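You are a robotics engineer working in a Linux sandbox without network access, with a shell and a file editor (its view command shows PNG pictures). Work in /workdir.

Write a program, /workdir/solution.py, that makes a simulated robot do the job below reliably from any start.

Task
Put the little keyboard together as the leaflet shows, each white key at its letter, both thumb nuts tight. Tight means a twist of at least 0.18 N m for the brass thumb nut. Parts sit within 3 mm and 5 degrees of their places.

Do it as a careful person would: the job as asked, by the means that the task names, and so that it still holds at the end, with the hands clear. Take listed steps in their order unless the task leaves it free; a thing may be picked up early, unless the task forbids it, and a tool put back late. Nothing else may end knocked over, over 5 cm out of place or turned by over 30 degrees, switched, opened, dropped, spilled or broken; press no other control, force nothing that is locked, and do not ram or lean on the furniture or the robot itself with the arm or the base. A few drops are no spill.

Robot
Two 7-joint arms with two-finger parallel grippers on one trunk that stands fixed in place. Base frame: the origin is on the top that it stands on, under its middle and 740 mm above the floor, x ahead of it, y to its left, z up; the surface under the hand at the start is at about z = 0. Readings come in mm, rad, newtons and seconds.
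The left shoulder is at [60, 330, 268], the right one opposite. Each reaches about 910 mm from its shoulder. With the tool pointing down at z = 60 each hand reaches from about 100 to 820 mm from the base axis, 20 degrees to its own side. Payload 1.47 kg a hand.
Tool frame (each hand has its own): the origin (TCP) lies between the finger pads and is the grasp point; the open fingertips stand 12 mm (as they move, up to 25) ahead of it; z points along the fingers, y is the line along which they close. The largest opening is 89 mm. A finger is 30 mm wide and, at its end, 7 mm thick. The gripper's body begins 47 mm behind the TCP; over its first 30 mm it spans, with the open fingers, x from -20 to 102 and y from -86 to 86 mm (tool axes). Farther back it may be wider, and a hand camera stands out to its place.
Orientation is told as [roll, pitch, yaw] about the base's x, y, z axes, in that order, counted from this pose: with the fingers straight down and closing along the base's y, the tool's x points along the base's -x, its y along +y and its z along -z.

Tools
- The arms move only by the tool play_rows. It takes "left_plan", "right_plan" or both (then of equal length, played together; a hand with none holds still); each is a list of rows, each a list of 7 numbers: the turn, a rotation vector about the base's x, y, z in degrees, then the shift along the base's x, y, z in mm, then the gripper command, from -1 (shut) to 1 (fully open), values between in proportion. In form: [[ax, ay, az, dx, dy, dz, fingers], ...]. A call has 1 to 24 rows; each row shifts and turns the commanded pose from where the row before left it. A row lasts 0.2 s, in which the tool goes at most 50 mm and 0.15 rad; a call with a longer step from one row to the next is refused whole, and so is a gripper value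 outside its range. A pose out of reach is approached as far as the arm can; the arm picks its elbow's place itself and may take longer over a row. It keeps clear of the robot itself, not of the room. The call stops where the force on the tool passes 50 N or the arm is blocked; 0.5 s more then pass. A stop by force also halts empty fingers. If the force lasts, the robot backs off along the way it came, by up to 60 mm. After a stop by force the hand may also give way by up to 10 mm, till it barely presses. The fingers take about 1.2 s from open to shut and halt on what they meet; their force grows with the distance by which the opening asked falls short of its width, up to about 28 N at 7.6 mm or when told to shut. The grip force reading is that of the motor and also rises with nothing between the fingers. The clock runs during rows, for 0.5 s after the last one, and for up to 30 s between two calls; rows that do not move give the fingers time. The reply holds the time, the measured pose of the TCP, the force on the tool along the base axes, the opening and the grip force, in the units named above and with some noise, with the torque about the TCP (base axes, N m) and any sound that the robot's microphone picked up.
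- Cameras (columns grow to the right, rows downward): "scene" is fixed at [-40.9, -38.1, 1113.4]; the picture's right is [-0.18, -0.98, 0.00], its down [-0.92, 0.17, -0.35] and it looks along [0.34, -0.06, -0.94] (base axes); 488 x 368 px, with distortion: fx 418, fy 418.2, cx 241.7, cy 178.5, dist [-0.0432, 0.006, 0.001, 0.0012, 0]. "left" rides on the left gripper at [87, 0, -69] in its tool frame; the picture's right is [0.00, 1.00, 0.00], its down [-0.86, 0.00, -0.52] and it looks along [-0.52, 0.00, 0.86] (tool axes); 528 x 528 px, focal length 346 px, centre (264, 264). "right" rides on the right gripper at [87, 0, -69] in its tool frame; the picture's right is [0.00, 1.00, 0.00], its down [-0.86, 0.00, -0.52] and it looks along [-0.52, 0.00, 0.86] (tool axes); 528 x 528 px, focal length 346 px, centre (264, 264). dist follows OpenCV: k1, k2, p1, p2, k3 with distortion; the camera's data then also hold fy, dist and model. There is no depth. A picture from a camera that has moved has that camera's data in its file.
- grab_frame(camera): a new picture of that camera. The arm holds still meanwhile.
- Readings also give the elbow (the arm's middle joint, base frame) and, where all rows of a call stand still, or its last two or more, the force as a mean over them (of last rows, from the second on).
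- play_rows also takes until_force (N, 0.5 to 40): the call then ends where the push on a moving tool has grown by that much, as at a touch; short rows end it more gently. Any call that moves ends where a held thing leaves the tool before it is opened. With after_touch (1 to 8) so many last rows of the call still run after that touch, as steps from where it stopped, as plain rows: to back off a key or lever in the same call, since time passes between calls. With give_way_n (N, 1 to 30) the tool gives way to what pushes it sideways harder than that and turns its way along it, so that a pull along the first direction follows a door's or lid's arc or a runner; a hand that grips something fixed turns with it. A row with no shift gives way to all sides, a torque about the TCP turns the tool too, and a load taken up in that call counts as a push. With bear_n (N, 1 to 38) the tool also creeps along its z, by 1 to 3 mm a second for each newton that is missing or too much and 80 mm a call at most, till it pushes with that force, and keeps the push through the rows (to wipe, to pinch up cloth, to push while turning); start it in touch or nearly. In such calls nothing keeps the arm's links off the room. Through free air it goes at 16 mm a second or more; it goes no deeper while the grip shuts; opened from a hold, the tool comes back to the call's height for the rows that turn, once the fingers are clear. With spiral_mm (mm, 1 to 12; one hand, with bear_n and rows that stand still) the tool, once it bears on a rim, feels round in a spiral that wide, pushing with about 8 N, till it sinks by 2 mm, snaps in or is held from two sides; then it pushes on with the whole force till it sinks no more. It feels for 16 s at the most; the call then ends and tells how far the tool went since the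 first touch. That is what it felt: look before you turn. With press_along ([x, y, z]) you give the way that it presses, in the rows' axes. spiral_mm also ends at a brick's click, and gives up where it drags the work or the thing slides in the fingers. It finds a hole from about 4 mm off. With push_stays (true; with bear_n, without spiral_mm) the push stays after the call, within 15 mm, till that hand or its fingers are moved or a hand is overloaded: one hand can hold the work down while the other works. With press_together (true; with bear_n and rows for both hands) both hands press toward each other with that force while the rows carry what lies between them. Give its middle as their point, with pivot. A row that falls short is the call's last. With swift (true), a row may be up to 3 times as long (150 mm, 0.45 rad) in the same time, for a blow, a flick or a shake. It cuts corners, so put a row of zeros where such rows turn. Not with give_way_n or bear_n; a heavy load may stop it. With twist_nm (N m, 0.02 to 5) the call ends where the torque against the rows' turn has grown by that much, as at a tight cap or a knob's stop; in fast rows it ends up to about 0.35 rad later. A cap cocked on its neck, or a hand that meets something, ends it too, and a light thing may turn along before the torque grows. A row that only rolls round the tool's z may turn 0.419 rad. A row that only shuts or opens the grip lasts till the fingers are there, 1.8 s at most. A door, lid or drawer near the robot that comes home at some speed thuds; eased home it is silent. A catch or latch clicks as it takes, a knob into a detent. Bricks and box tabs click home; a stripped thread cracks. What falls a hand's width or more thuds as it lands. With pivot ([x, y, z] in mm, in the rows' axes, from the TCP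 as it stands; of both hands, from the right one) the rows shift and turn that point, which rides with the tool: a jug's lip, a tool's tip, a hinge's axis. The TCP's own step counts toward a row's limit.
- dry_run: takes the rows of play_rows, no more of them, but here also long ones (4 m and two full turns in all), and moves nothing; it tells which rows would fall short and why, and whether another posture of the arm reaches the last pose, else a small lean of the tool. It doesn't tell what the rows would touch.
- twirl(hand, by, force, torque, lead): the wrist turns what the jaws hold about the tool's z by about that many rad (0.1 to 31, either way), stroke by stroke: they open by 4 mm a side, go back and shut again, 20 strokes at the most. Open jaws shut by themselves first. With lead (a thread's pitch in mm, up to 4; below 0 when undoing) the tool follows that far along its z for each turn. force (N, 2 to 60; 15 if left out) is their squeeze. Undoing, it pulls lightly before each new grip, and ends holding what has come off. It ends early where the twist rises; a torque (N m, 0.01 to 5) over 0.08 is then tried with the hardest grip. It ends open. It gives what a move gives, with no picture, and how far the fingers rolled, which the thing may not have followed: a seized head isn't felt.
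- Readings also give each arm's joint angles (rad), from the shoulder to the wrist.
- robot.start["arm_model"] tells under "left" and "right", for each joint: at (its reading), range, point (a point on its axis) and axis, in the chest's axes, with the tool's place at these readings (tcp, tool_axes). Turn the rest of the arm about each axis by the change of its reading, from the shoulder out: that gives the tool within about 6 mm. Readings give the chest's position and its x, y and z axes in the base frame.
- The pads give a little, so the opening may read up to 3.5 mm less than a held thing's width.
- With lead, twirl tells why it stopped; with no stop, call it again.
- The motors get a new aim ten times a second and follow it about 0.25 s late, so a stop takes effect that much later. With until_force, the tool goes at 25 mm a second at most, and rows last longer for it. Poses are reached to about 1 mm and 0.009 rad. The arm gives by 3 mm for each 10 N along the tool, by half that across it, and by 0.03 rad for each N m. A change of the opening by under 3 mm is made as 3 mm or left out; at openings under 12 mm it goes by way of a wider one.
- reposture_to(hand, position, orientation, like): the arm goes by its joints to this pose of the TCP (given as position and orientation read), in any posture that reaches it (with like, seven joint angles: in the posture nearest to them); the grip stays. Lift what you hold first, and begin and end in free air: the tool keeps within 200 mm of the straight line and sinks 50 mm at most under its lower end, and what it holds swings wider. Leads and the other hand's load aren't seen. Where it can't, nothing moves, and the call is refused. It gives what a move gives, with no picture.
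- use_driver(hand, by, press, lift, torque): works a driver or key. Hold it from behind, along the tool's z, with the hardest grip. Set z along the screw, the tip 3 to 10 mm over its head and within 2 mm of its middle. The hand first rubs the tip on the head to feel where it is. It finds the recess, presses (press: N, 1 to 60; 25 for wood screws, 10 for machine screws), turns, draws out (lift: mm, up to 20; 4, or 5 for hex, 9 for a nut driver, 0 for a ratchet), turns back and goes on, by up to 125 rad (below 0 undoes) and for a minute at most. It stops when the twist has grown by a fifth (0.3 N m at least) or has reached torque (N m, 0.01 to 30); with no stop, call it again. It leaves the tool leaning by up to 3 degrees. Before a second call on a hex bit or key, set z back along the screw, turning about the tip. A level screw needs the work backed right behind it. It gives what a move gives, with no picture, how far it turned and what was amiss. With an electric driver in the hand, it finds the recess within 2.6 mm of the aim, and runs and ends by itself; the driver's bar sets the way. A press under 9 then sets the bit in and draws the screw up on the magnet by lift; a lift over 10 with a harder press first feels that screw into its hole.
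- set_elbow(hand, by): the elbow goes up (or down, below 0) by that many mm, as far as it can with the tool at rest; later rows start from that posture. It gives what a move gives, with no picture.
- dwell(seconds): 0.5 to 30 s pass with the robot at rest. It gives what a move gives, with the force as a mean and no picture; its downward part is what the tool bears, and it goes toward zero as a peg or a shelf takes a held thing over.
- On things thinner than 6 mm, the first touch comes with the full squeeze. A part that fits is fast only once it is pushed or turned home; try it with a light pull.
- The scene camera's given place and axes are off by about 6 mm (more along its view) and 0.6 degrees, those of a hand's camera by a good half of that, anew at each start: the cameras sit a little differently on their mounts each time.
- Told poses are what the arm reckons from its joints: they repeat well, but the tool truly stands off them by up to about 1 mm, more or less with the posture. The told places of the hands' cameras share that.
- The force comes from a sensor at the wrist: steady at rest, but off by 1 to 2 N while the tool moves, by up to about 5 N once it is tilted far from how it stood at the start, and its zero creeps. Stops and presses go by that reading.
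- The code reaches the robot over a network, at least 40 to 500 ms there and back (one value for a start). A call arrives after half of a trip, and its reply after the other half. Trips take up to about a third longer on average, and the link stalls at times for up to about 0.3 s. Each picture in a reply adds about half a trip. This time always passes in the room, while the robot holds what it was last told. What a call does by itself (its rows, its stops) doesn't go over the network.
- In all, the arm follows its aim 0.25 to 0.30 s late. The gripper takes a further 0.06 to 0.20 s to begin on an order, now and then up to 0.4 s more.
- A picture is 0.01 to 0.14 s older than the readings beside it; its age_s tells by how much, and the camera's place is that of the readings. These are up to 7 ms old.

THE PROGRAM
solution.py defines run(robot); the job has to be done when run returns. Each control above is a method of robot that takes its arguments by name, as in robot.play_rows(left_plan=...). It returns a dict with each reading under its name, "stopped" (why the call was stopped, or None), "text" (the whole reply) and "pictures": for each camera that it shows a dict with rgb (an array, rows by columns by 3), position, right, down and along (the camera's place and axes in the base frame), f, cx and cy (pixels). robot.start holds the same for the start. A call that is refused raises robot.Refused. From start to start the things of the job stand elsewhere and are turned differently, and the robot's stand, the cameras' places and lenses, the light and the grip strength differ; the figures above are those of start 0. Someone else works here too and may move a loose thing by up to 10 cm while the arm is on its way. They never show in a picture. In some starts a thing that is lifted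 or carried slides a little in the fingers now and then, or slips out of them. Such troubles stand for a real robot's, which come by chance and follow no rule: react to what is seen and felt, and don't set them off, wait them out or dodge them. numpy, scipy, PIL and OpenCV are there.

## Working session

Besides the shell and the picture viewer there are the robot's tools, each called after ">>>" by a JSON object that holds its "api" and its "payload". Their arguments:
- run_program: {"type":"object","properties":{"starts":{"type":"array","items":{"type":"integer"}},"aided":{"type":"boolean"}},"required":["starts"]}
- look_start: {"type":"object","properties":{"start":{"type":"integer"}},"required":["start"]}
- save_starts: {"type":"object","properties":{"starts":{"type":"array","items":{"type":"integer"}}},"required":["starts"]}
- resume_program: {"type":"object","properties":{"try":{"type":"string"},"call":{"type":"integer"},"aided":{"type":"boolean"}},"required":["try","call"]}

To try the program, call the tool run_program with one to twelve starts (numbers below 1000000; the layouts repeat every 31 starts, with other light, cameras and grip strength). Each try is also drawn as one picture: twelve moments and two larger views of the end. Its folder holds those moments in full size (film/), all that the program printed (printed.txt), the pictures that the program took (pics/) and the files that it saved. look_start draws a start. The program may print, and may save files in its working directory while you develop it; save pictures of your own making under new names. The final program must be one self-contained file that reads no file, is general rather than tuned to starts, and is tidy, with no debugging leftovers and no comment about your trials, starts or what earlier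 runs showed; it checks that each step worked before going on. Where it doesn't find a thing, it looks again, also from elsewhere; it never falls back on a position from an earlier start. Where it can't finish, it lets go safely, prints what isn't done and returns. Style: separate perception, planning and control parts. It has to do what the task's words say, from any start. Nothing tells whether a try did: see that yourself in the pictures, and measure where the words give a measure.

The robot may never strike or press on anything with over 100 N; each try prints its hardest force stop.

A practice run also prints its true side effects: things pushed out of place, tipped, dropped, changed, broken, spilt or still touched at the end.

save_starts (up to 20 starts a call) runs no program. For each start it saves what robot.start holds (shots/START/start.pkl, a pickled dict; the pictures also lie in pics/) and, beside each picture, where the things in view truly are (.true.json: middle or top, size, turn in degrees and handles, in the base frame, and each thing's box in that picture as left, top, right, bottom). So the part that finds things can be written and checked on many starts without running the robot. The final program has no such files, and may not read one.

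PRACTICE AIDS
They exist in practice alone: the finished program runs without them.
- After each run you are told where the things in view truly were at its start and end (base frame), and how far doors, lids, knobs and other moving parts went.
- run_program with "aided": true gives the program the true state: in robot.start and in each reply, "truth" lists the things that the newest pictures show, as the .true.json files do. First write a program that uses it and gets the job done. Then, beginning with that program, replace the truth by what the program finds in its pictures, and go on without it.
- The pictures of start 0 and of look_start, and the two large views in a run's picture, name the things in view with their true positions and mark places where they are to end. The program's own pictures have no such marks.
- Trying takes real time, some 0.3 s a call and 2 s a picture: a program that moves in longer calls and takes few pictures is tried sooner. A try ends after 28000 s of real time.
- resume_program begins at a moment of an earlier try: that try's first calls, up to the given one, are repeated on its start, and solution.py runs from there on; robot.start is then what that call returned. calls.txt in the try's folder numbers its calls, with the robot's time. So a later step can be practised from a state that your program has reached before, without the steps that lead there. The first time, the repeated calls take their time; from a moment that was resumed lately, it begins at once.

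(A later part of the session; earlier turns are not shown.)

View /workdir/v/a.png

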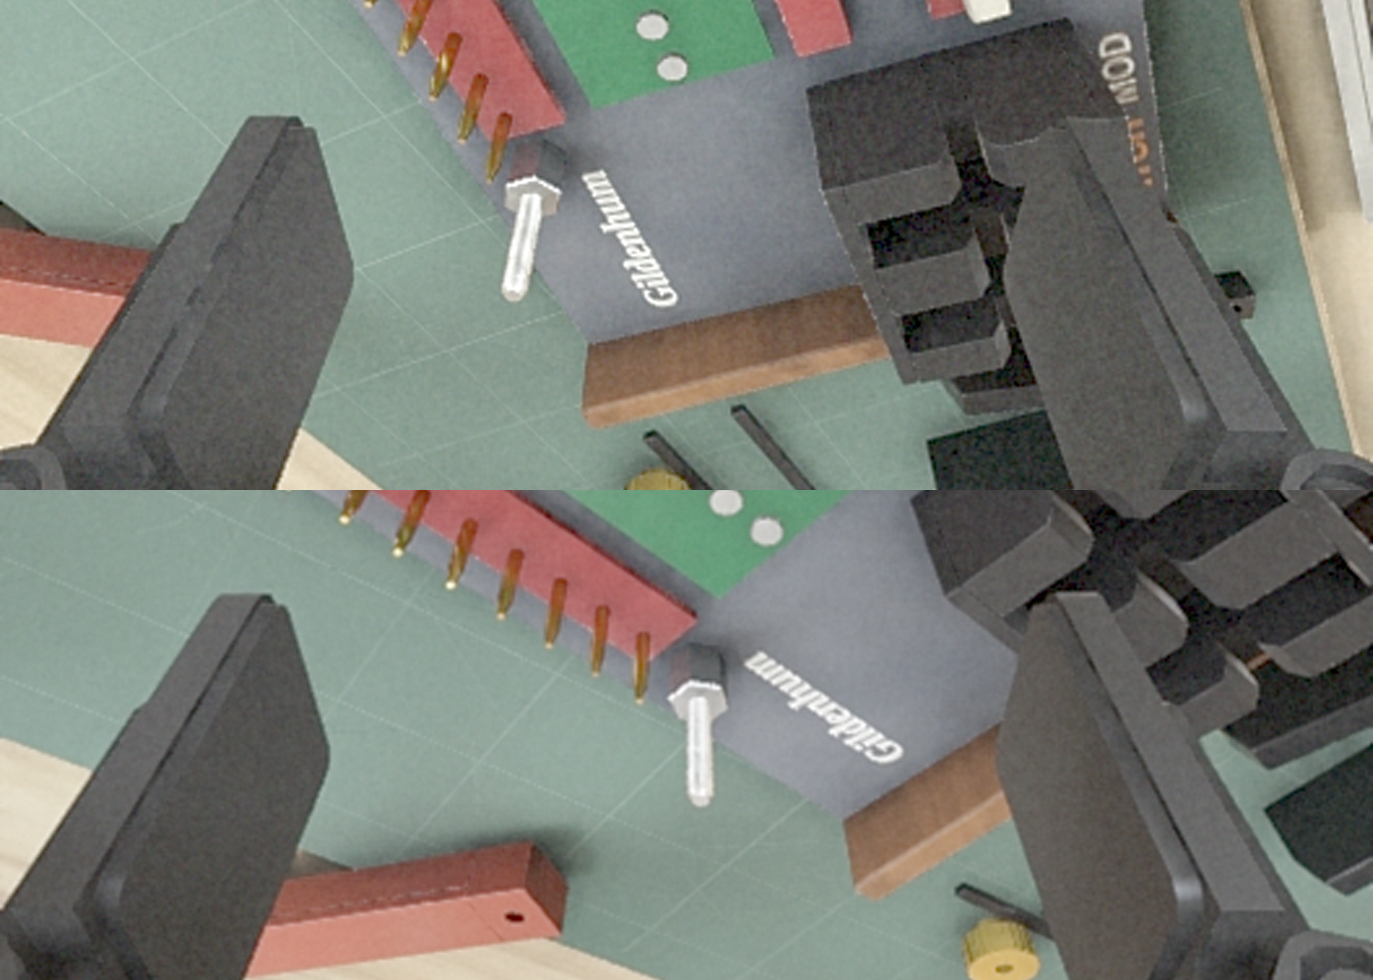

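```bash
cd /workdir && wc -l src/*.py && ls dev runs
```

```text
  208 src/10_geometry.py
  279 src/20_kit.py
  543 src/30_perception.py
   80 src/40_kinematics.py
  194 src/50_planning.py
  153 src/60_control.py
  275 src/70_job.py
 1732 total
dev:
build.sh
cal0.pkl
ch.pkl
e1.py
e2.py
e3.py
e4.py
e5.py
e6.py
ed.py
fing.py
fit0.py
fitch.py
fitparts.py
geo.py
hook.py
kin0.py
lib0.py
m1.py
off.py
show.py
sift_cal.py
t1.py
t2.py
t3.py
t4.py
t5.py
t6.py
t7.py
t8.py
t_cal.py
t_find.py
t_plan.py
tab.py
tab2.py

runs:
002_start1
004_start0
005_start0
006_start0
007_start0
008_start0
009_start0
010_start12
010_start21
010_start4
010_start9
011_start128
011_start133
011_start136
011_start145
```

```bash
cd /workdir && cat src/00*.py src/10_*.py src/20_*.py
```

```text
"""Puts the little keyboard together as its leaflet shows.

Lengths are in mm, angles in rad. A pose is a 4 x 4 matrix in the base frame.
The file has five parts: geometry, the kit's shapes, perception, planning and
control, followed by the job that ties them together.
"""
import functools
import itertools

import cv2
import numpy as np
from scipy.spatial import ConvexHull
from scipy.spatial.transform import Rotation

# =============================================================================
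# Geometry
# =============================================================================

X, Y, Z = np.eye(3)


def unit(v):
    v = np.asarray(v, float)
    return v / np.maximum(np.linalg.norm(v, axis=-1, keepdims=True), 1e-12)


def pose(position=(0, 0, 0), axes=None):
    m = np.eye(4)
    m[:3, 3] = position
    if axes is not None:
        m[:3, :3] = axes
    return m


def shift(x=0.0, y=0.0, z=0.0):
    return pose((x, y, z))


def turn(vector):
    return pose(axes=cv2.Rodrigues(np.asarray(vector, float))[0])


def turn_vector(m):
    return Rotation.from_matrix(m[:3, :3]).as_rotvec()


def inverse(m):
    return pose(-m[:3, :3].T @ m[:3, 3], m[:3, :3].T)


def apply(m, points):
    return np.asarray(points, float) @ m[:3, :3].T + m[:3, 3]


def nudged(m, step):
    """The pose shifted by step[:3] and turned about its own origin by step[3:]."""
    return pose(m[:3, 3] + step[:3], turn(step[3:])[:3, :3] @ m[:3, :3])


def difference(a, b):
    """The step that nudges pose b onto pose a."""
    return np.r_[a[:3, 3] - b[:3, 3], turn_vector(a[:3, :3] @ b[:3, :3].T)]


def heading(v):
    return float(np.arctan2(v[1], v[0]))


def wrap(angle):
    return (angle + np.pi) % (2 * np.pi) - np.pi


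def angle_between(a, b):
    return float(np.arccos(np.clip(unit(a) @ unit(b), -1, 1)))


class Solid:
    """A convex body, given by its corners."""

    def __init__(self, corners, paint=None):
        hull = ConvexHull(np.array(corners, float))
        self.corners, self.paint = hull.points[hull.vertices], paint
        planes = []
        for plane in hull.equations:
            if not planes or np.abs(np.array(planes) - plane).max(1).min() > 1e-4:
                planes.append(plane)
        self.planes = np.array(planes)

    def edges(self):
        """Yields each edge's ends, and for its two faces the normal and the span."""
        on = np.abs(self.corners @ self.planes[:, :3].T + self.planes[:, 3]) < 1e-3
        shared = on.T.astype(int) @ on
        for pair in np.argwhere(np.triu(shared, 1) == 2):
            a, b = self.corners[on[:, pair].all(1)]
            along = unit(b - a)
            spans = []
            for face in pair:
                across = self.corners[on[:, face]] - a
                across -= np.outer(across @ along, along)
                spans.append(across[np.argmax((across ** 2).sum(1))])
            yield a, b, self.planes[pair, :3], np.array(spans)


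def box(xs, ys, zs, paint=None):
    return Solid(list(itertools.product(xs, ys, zs)), paint)


def prism(xs, profile, paint=None):
    """A profile of (y, z) points drawn out along x."""
    return Solid([(x, y, z) for x in xs for y, z in profile], paint)


def circle(centre, radius, axis=2, count=16):
    angles = np.arange(count) * 2 * np.pi / count
    ring = radius * np.c_[np.cos(angles), np.sin(angles), np.zeros(count)]
    return np.roll(ring, axis + 1, 1) + centre


def cylinder(centre, radius, length, axis=2, count=16, paint=None):
    ring, half = circle(centre, radius, axis, count), np.eye(3)[axis] * length / 2
    return Solid(np.r_[ring - half, ring + half], paint)


def rectangle(xs, ys, z):
    return np.array([(xs[i], ys[j], z) for i, j in ((0, 0), (1, 0), (1, 1), (0, 1))], float)


class Body:
    """A union of solids that can be asked for distances and lines of sight."""

    def __init__(self, solids):
        self.solids = solids
        self.corners = np.vstack([s.corners for s in solids])
        self.planes = np.vstack([s.planes for s in solids])
        self.firsts = np.cumsum([0] + [len(s.planes) for s in solids[:-1]])
        self.low, self.high = self.corners.min(0), self.corners.max(0)
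        self.middle = (self.low + self.high) / 2

    def distance(self, points):
        """A lower bound of each point's distance; below zero inside."""
        heights = points @ self.planes[:, :3].T + self.planes[:, 3]
        return np.maximum.reduceat(heights, self.firsts, 1).min(1)

    def leaves(self, points, rays):
        """At what share of its length each ray last leaves the body; 0 where it misses."""
        rays = rays + 1e-9
        slabs = np.sort([(self.low - points) / rays, (self.high - points) / rays], 0)
        near = np.maximum(slabs[0].max(1), 0) < np.minimum(slabs[1].min(1), 1)
        shares = np.zeros(len(points))
        if near.any():
            start = points[near] @ self.planes[:, :3].T + self.planes[:, 3] + 0.15
            rate = rays[near] @ self.planes[:, :3].T + 1e-12
            cross = -start / rate
            enter = np.maximum.reduceat(np.where(rate < 0, cross, 0), self.firsts, 1).clip(0, None)
            leave = np.minimum.reduceat(np.where(rate > 0, cross, 1), self.firsts, 1).clip(None, 1)
            shares[near] = np.where(enter < leave, leave, 0).max(1)
        return shares


class Shape(Body):
    """A body with points sampled along its edges and along outlines marked on it.

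    Seams between solids of one paint are left out, and so are "rounded" solids.
    """

    def __init__(self, solids, marks=(), spacing=2.5):
        super().__init__(solids)
        self.marks = marks
        lines = [(*edge, s.paint, False) for s in solids for edge in s.edges()]
        for outline, normal in marks:
            for a, b in zip(outline, np.roll(outline, 1, 0)):
                across = 5 * unit(np.cross(normal, b - a))
                lines.append((a, b, np.array([normal, normal]), np.array([across, -across]), None, True))
        rows = []
        for a, b, normals, spans, paint, marked in lines:
            count = max(1, round(np.linalg.norm(b - a) / spacing))
            rows += [(a + (b - a) * (k + 0.5) / count, unit(b - a), normals, spans, paint, marked)
                     for k in range(count)]
        points, tangents, normals, spans, paints, marked = (np.array(c) for c in zip(*rows))
        keep = paints != "rounded"
        for paint in {s.paint for s in solids}:
            alike = Body([s for s in solids if s.paint == paint])
            own = (paints == paint) & ~marked
            for side in (0, 1):
                beside = points[own] + 0.1 * (normals[own, side] + unit(spans[own, side]))
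                keep[own] &= alike.distance(beside) > 0
        self.points, self.tangents = points[keep], tangents[keep]
        self.normals, self.spans, self.marked = normals[keep], spans[keep], marked[keep]
        self.sharp = self.marked | ((self.normals[:, 0] * self.normals[:, 1]).sum(1) < 0.6)


def joined(placed, spacing):
    """One shape made of several (shape, pose) pairs."""
    return Shape([Solid(apply(where, s.corners), s.paint) for shape, where in placed for s in shape.solids],
                 [(apply(where, line), where[:3, :3] @ normal)
                  for shape, where in placed for line, normal in shape.marks], spacing)


def gap(first, second, horizon=30.0):
    """The distance between two lists of (shape, pose) pairs, as far as it is below a horizon."""
    least = horizon
    for pair in itertools.product(first, second):
        for (body, place), (other, where) in (pair, pair[::-1]):
            points = apply(inverse(place) @ where, np.r_[other.corners, other.points])
            points = points[((points > body.low - least) & (points < body.high + least)).all(1)]
            if len(points):
                least = min(least, body.distance(points).min())
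    return least


# =============================================================================
# The kit's shapes
# =============================================================================
# Chassis frame: origin under its middle, x from the low to the high notes,
# y towards the hinge pins, z up. A part's axes are parallel to these when it
# is seated; a key's origin lies under its hole.

BOARD_SIZE = (360.0, 900.0)
BOARD_TOP = 11.0

KEY_PITCH = 23.5
KEYS_FROM, KEYS_TO = -60.0, 128.0
LANES = [3 * KEY_PITCH / 5] * 5 + [4 * KEY_PITCH / 7] * 7 + [KEY_PITCH]
PIN_X = KEYS_FROM + np.cumsum(LANES) - np.array(LANES) / 2
PIN_Y, PIN_TOP = 69.75, 41.0
STUD_X, STUD_TOP = (-73.0, 141.0), 57.2
WHEEL_X, WHEEL_Y, BLOCK_TOP = (-131.0, -95.0), -40.3, 50.5
KEY_SEAT, WHEEL_SEAT, COVER_SEAT, NUT_SEAT = 18.3, 42.5, 28.8, 45.6

WHITE_LANES = {"C": 0, "D": 2, "E": 4, "F": 5, "G": 7, "A": 9, "B": 11, "C'": 12}
BLACK_LANES = (1, 3, 6, 8, 10)
WHITE_HEIGHT, BLACK_HEIGHT, BLACK_WIDTH, TAB_HEIGHT = 17.9, 29.7, 11.4, 9.9
STICKER_Y, STICKER_RADIUS = -124.2, 8.5
WHEEL_RADIUS, WHEEL_WIDTH = 24.6, 13.4
COVER_SIZE = (236.0, 31.8, 17.0)
NUT_RADIUS, NUT_HEIGHT, NUT_COLLAR = 13.0, 15.7, 4.0


def head_x(letter):
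    """Where a white key's head and its letter lie along the chassis."""
    return KEYS_FROM + KEY_PITCH * (list(WHITE_LANES).index(letter) + 0.5)


def head_offset(letter):
    return head_x(letter) - PIN_X[WHITE_LANES[letter]]


def chassis_shape():
    keys, deck, rail = (KEYS_FROM, KEYS_TO), 15.0, 18.6
    solids = [box((-155, 155), (-91.5, 91.5), (0, deck), "rounded")]
    solids += [prism((s * 155, s * 167), [(-93, 0), (93, 0), (93, 37), (-55, 37), (-93, 23)], "rounded")
               for s in (-1, 1)]
    solids += [box(keys, ys, (deck, rail), "felt") for ys in ((55.6, 77.6), (-22.2, -8.2), (-70.2, -42.2))]
    solids.append(box(keys, (-2.1, 47.7), (deck, 16.4), "circuit"))
    for x in PIN_X:
        rings = [circle((x, PIN_Y, z), r, count=8) for z, r in ((rail, 2), (35, 2), (PIN_TOP, 0.6))]
        solids.append(Solid(np.vstack(rings), "brass"))
    for x in STUD_X:
        solids.append(cylinder((x, PIN_Y, (deck + COVER_SEAT) / 2), 7.5, COVER_SEAT - deck, 2, 8, "rounded"))
        solids.append(cylinder((x, PIN_Y, (COVER_SEAT + STUD_TOP) / 2), 3.1, STUD_TOP - COVER_SEAT, 2, 12, "steel"))
    solids += [box((-152.7, -73.3), ys, (deck, BLOCK_TOP), "block") for ys in ((-74, -69), (-11.2, -6.5))]
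    for xs in ((-152.7, -139.5), (-122.5, -103.5), (-86.5, -73.3)):
        solids.append(box(xs, (WHEEL_Y - 3.6, WHEEL_Y + 3.6), (deck, 39.8), "block"))
        for s, end in ((-1, -69), (1, -11.2)):
            notch = [(WHEEL_Y + s * y, z) for y, z in ((7.4, BLOCK_TOP), (3.6, 46.8), (3.6, deck))]
            solids.append(prism(xs, [(end, deck), (end, BLOCK_TOP), *notch], "block"))
    marks = [(rectangle(keys, (-90.9, -74.5), deck), Z)]
    marks += [(circle((x, 22.6, 18), 4, count=10), Z) for x in PIN_X]
    for x in map(head_x, WHITE_LANES):
        solids.append(Solid([(x + s * half, y, z) for s in (-1, 1) for y in (-58.2, -50.2)
                             for half, z in ((8.6, rail), (8.6, 24.5), (5.1, 31.5))], "post"))
        marks.append((rectangle((x - 9.9, x + 9.9), (-90.9, -74.5), deck), Z))
    return Shape(solids, marks, spacing=4.0)


def key_tab():
    return box((-6, 6), (-17.3, 6.8), (0, TAB_HEIGHT)), (circle((0, 0, TAB_HEIGHT), 2.6, count=12), Z)


def white_key_shape(letter):
    middle, tail = head_offset(letter), (LANES[WHITE_LANES[letter]] - 1) / 2
    head = (middle - 11.25, middle + 11.25)
    tab, hole = key_tab()
    solids = [tab, box((-tail, tail), (-96, -17.3), (0, WHITE_HEIGHT)),
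              box(head, (-140.2, -96), (0, WHITE_HEIGHT)), box(head, (-142, -140.2), (15.6, WHITE_HEIGHT))]
    sticker = circle((middle, STICKER_Y, WHITE_HEIGHT), STICKER_RADIUS, count=20)
    hollow = rectangle((middle - 9.3, middle + 9.3), (-138, -98), 0)
    return Shape(solids, [hole, (sticker, Z), (hollow, -Z)])


def black_key_shape():
    tab, hole = key_tab()
    profile = [(-95, 0), (-95, 18), (-90.3, BLACK_HEIGHT), (-17.3, BLACK_HEIGHT), (-17.3, 0)]
    return Shape([tab, prism((-BLACK_WIDTH / 2, BLACK_WIDTH / 2), profile)], [hole], spacing=2.0)


def wheel_shape():
    return Shape([cylinder((0, 0, 0), WHEEL_RADIUS, WHEEL_WIDTH, 0, 32),
                  cylinder((0, 0, 0), 2.8, 30, 0, 10, "steel")])


def cover_shape():
    length, width, height = COVER_SIZE
    reach = (STUD_X[1] - STUD_X[0]) / 2
    marks = [(circle((s * reach, 0, z), 3.7, count=12), normal)
             for s in (-1, 1) for z, normal in ((height, Z), (0, -Z))]
    marks.append((rectangle((-96, 96), (-13, 13), 0), -Z))
    return Shape([box((-length / 2, length / 2), (-width / 2, width / 2), (0, height))], marks, spacing=3.5)


def nut_shape():
    rim = NUT_HEIGHT - NUT_COLLAR
    solids = [cylinder((0, 0, NUT_COLLAR + rim / 2), NUT_RADIUS, rim, 2, 32),
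              cylinder((0, 0, NUT_COLLAR / 2), 7, NUT_COLLAR, 2, 12)]
    return Shape(solids, [(circle((0, 0, z), 3.1, count=12), n) for z, n in ((NUT_HEIGHT, Z), (0, -Z))])


def surroundings_shape():
    """The board with its rack, the bench under it and the leaflet behind it, in the board's frame."""
    depth, width = np.array(BOARD_SIZE) / 2
    leaflet = [(depth + x, y, z) for x, z in ((24, 0), (160, 270), (200, 270), (200, 0)) for y in (-195, 240)]
    return Shape([box((-depth, depth), (-width, width), (0, BOARD_TOP)),
                  box((-60, -18), (-300, -195), (BOARD_TOP, BOARD_TOP + 4)),
                  box((-900, 900), (-1200, 1200), (-300, 0), "rounded"), Solid(leaflet)], spacing=8.0)


CHASSIS, SURROUNDINGS = chassis_shape(), surroundings_shape()
SHOULDERS = np.array([(60.0, 330.0), (60.0, -330.0)])
STAND = Shape([cylinder((*place, 160), 66, 320) for place in SHOULDERS] + [cylinder((10, 0, 500), 50, 1000)],
              spacing=25.0)

# The hand, in its tool frame.
FULL_OPENING = 89.0
CAMERA_PLACE, CAMERA_SLANT = np.array([87.0, 0.0, -69.0]), 0.543


def fingertip(opening):
    """How far the fingertips stand ahead of the TCP; they swing on 55 mm links."""
    return np.sqrt(55 ** 2 - (35.5 - (FULL_OPENING - opening) / 2) ** 2) - 30


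@functools.lru_cache(maxsize=None)
def finger_solids(opening):
    half, tip = opening / 2, fingertip(opening)
    outlines = [(15, [(half, tip), (half + 7, tip), (half + 7, tip - 40), (half, tip - 40)]),
                (15, [(half, tip - 15), (half + 11, tip - 17), (half + 11, tip - 41), (half, tip - 41)]),
                (17, [(half + 4, tip - 40), (half + 17, tip - 40), (half + 42, tip - 72),
                      (45, -100), (10, -80), (half + 1, tip - 52)])]
    return [prism((-width, width), [(s * y, z) for y, z in outline])
            for s in (-1, 1) for width, outline in outlines]


@functools.lru_cache(maxsize=None)
def hand_shape(narrow, wide):
    """The room that the hand takes up while its fingers move between two openings."""
    fingers = [Solid(np.r_[a.corners, b.corners]) for a, b in zip(finger_solids(narrow), finger_solids(wide))]
    return Shape(fingers + [box((-20, 20), (-45, 45), (-80, -47)), box((-40, 40), (-52, 52), (-150, -77)),
                            box((-68, -40), (-25, 25), (-140, -85)), box((20, 110), (-30, 30), (-125, -47)),
                            cylinder((0, 0, -225), 50, 150, 2, 8)], spacing=6.0)


class Grip:
    """A way to hold a part: where the fingertips end, where they point, and the camera's side."""

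    def __init__(self, tips, along, camera_side, width, cost=0.0, lean=0.0, seats=False):
        tips = np.array(tips) - 12 * abs(np.sin(lean)) * along
        axes = np.c_[camera_side, np.cross(along, camera_side), along]
        self.tool = pose(tips, axes) @ turn(Y * lean) @ shift(z=-fingertip(width))
        self.along, self.width, self.cost, self.seats = along, round(width, 1), cost + abs(lean), seats


def spare_grips(tips, along, across, width, cost=0.5):
    """Grips that serve to move a part or to turn it over, though not to seat it."""
    return [Grip(tips, along, side * across, width, cost, lean)
            for side in (1, -1) for lean in (0, -0.35, 0.35, -0.7, 0.7)]


def turns(axis, count):
    return [turn(axis * 2 * np.pi * k / count) for k in range(count)]


class Part:
    """One loose piece of the kit, and what is known of it.

    paint, footprints: its colour, and the lengths and widths of the patch that it may show from above
    rests: the ways in which it may lie when that patch runs along x
    symmetries: the turns that leave it as it is
    entry: how high over its seat it first meets the chassis
    pose, last_seen: where it lies loose, and where it is to be looked for
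    seated: its pose in the chassis' frame, once it is in place
    """

    letter, axis = None, None
    symmetries = [np.eye(4)]

    def __init__(self, name, shape, seat):
        self.name, self.shape, self.seat = name, shape, seat
        self.pose, self.last_seen, self.seated = None, None, None
        points = np.random.default_rng(0).uniform(shape.low, shape.high, (400, 3))
        self.core = points[shape.distance(points) < -1.5]

    def misfit(self, where):
        """How far a pose in the chassis' frame is from the seat: distance and angle."""
        distance = np.linalg.norm(apply(where, self.shape.middle) - apply(self.seat, self.shape.middle))
        if self.axis is not None:
            return distance, min(angle_between((where @ s)[:3, :3] @ self.axis, self.axis) for s in self.symmetries)
        return distance, min(np.linalg.norm(turn_vector(where @ s)) for s in self.symmetries)


class WhiteKey(Part):
    paint, footprints, entry = "white", [(146, 18)], PIN_TOP - KEY_SEAT
    rests = [turn(Z * np.pi / 2) @ way @ roll for roll in turns(Y, 8) for way in turns(Z, 2)]

    def __init__(self, letter):
        lane = WHITE_LANES[letter]
        super().__init__(f"white key {letter}", white_key_shape(letter), shift(PIN_X[lane], PIN_Y, KEY_SEAT))
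        self.letter, tail = letter, LANES[lane] - 1
        self.grips = [Grip((0, y, WHITE_HEIGHT - depth), -Z, Y, tail, abs(y + 68) / 100 + (12 - depth) / 40, seats=True)
                      for y in (-76, -68, -56, -40) for depth in (12, 8)]
        for y in (-68, -40):
            self.grips += spare_grips((0, y, 7), -Z, Y, tail) + spare_grips((0, y, 11), Z, Y, tail)
        for side, shallow in itertools.product((-1, 1), (0, 4, 6.5)):
            tips = (head_offset(letter) - side * shallow, -118, WHITE_HEIGHT / 2)
            self.grips += spare_grips(tips, side * X, Y, WHITE_HEIGHT, 0.5 + shallow / 20)


class BlackKey(Part):
    paint, footprints, entry = "black", [(100, 15), (90, 30)], PIN_TOP - KEY_SEAT
    rests = [turn(Z * np.pi / 2) @ way @ roll for roll in turns(Y, 4) for way in turns(Z, 2)]

    def __init__(self, number, lane):
        super().__init__(f"black key {number}", black_key_shape(), shift(PIN_X[lane], PIN_Y, KEY_SEAT))
        self.grips = [Grip((0, y, BLACK_HEIGHT - 10), -Z, Y, BLACK_WIDTH, abs(y + 56) / 100, seats=True)
                      for y in (-76, -66, -56, -46, -36)]
        for y in (-78, -56, -36):
            self.grips += spare_grips((0, y, 15), -Z, Y, BLACK_WIDTH, 0.5 + abs(y + 56) / 100)
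        self.grips += spare_grips((0, -36, 12), Z, Y, BLACK_WIDTH)
        for side in (-1, 1):
            self.grips += spare_grips((side * 2.5, -80, BLACK_HEIGHT / 2), side * X, Y, BLACK_HEIGHT)
            self.grips += spare_grips((side * 2.5, -32, BLACK_HEIGHT / 2), side * X, Y, BLACK_HEIGHT, 0.7)


class Wheel(Part):
    footprints, entry, axis = [(42, 42)], BLOCK_TOP + WHEEL_RADIUS - WHEEL_SEAT, X
    rests = turns(Z, 12)[:6] + [way @ turn(Y * 1.25) for way in turns(Z, 4)]
    symmetries = [way @ roll for way in turns(Z, 2) for roll in turns(X, 24)]

    def __init__(self, name, paint, x):
        super().__init__(name, wheel_shape(), shift(x, WHEEL_Y, WHEEL_SEAT))
        self.paint = paint
        self.grips = [Grip((0, 0, 10), -Z, Y, WHEEL_WIDTH, seats=True)]
        self.grips += spare_grips((-4, 0, 0), -X, Z, 2 * WHEEL_RADIUS)


class Cover(Part):
    paint, footprints, entry = "red", [(236, 30)], STUD_TOP - COVER_SEAT
    rests, symmetries = turns(X, 4), turns(Z, 2)

    def __init__(self):
        super().__init__("hinge cover", cover_shape(), shift(np.mean(STUD_X), PIN_Y, COVER_SEAT))
        _, width, height = COVER_SIZE
        self.grips = [Grip((76, 0, height - 8), -Z, side * X, width, seats=True) for side in (-1, 1)]
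        for x in (0, 45):
            self.grips += spare_grips((x, 0, height - 11), -Z, X, width, 0.5 + x / 100)
        self.grips += spare_grips((25, 0, 11), Z, X, width)
        for side in (-1, 1):
            self.grips += spare_grips((25, 0, height / 2), side * Y, X, height)


class Nut(Part):
    paint, footprints, entry, axis = "brass", [(26, 26)], STUD_TOP - NUT_SEAT, Z
    rests = turns(X, 2) + [way @ turn(X * np.pi / 2) for way in turns(Z, 8)]
    symmetries = turns(Z, 12)

    def __init__(self, number, x):
        super().__init__(f"thumb nut {number}", nut_shape(), shift(x, PIN_Y, NUT_SEAT))
        self.grips = [Grip((0, 0, NUT_HEIGHT - depth), -Z, X, 2 * NUT_RADIUS, (10 - depth) / 10, seats=True)
                      for depth in (10, 7)]
        self.grips += spare_grips((0, 0, NUT_HEIGHT - 10), -Z, X, 2 * NUT_RADIUS)


def kit():
    """The parts, in the order of the leaflet."""
    return ([WhiteKey(letter) for letter in WHITE_LANES]
            + [BlackKey(k + 1, lane) for k, lane in enumerate(BLACK_LANES)]
            + [Wheel("pitch wheel", "orange", WHEEL_X[0]), Wheel("modulation wheel", "grey", WHEEL_X[1]), Cover()]
            + [Nut(k + 1, x) for k, x in enumerate(STUD_X)])cat: 'src/00*.py': No such file or directory
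```

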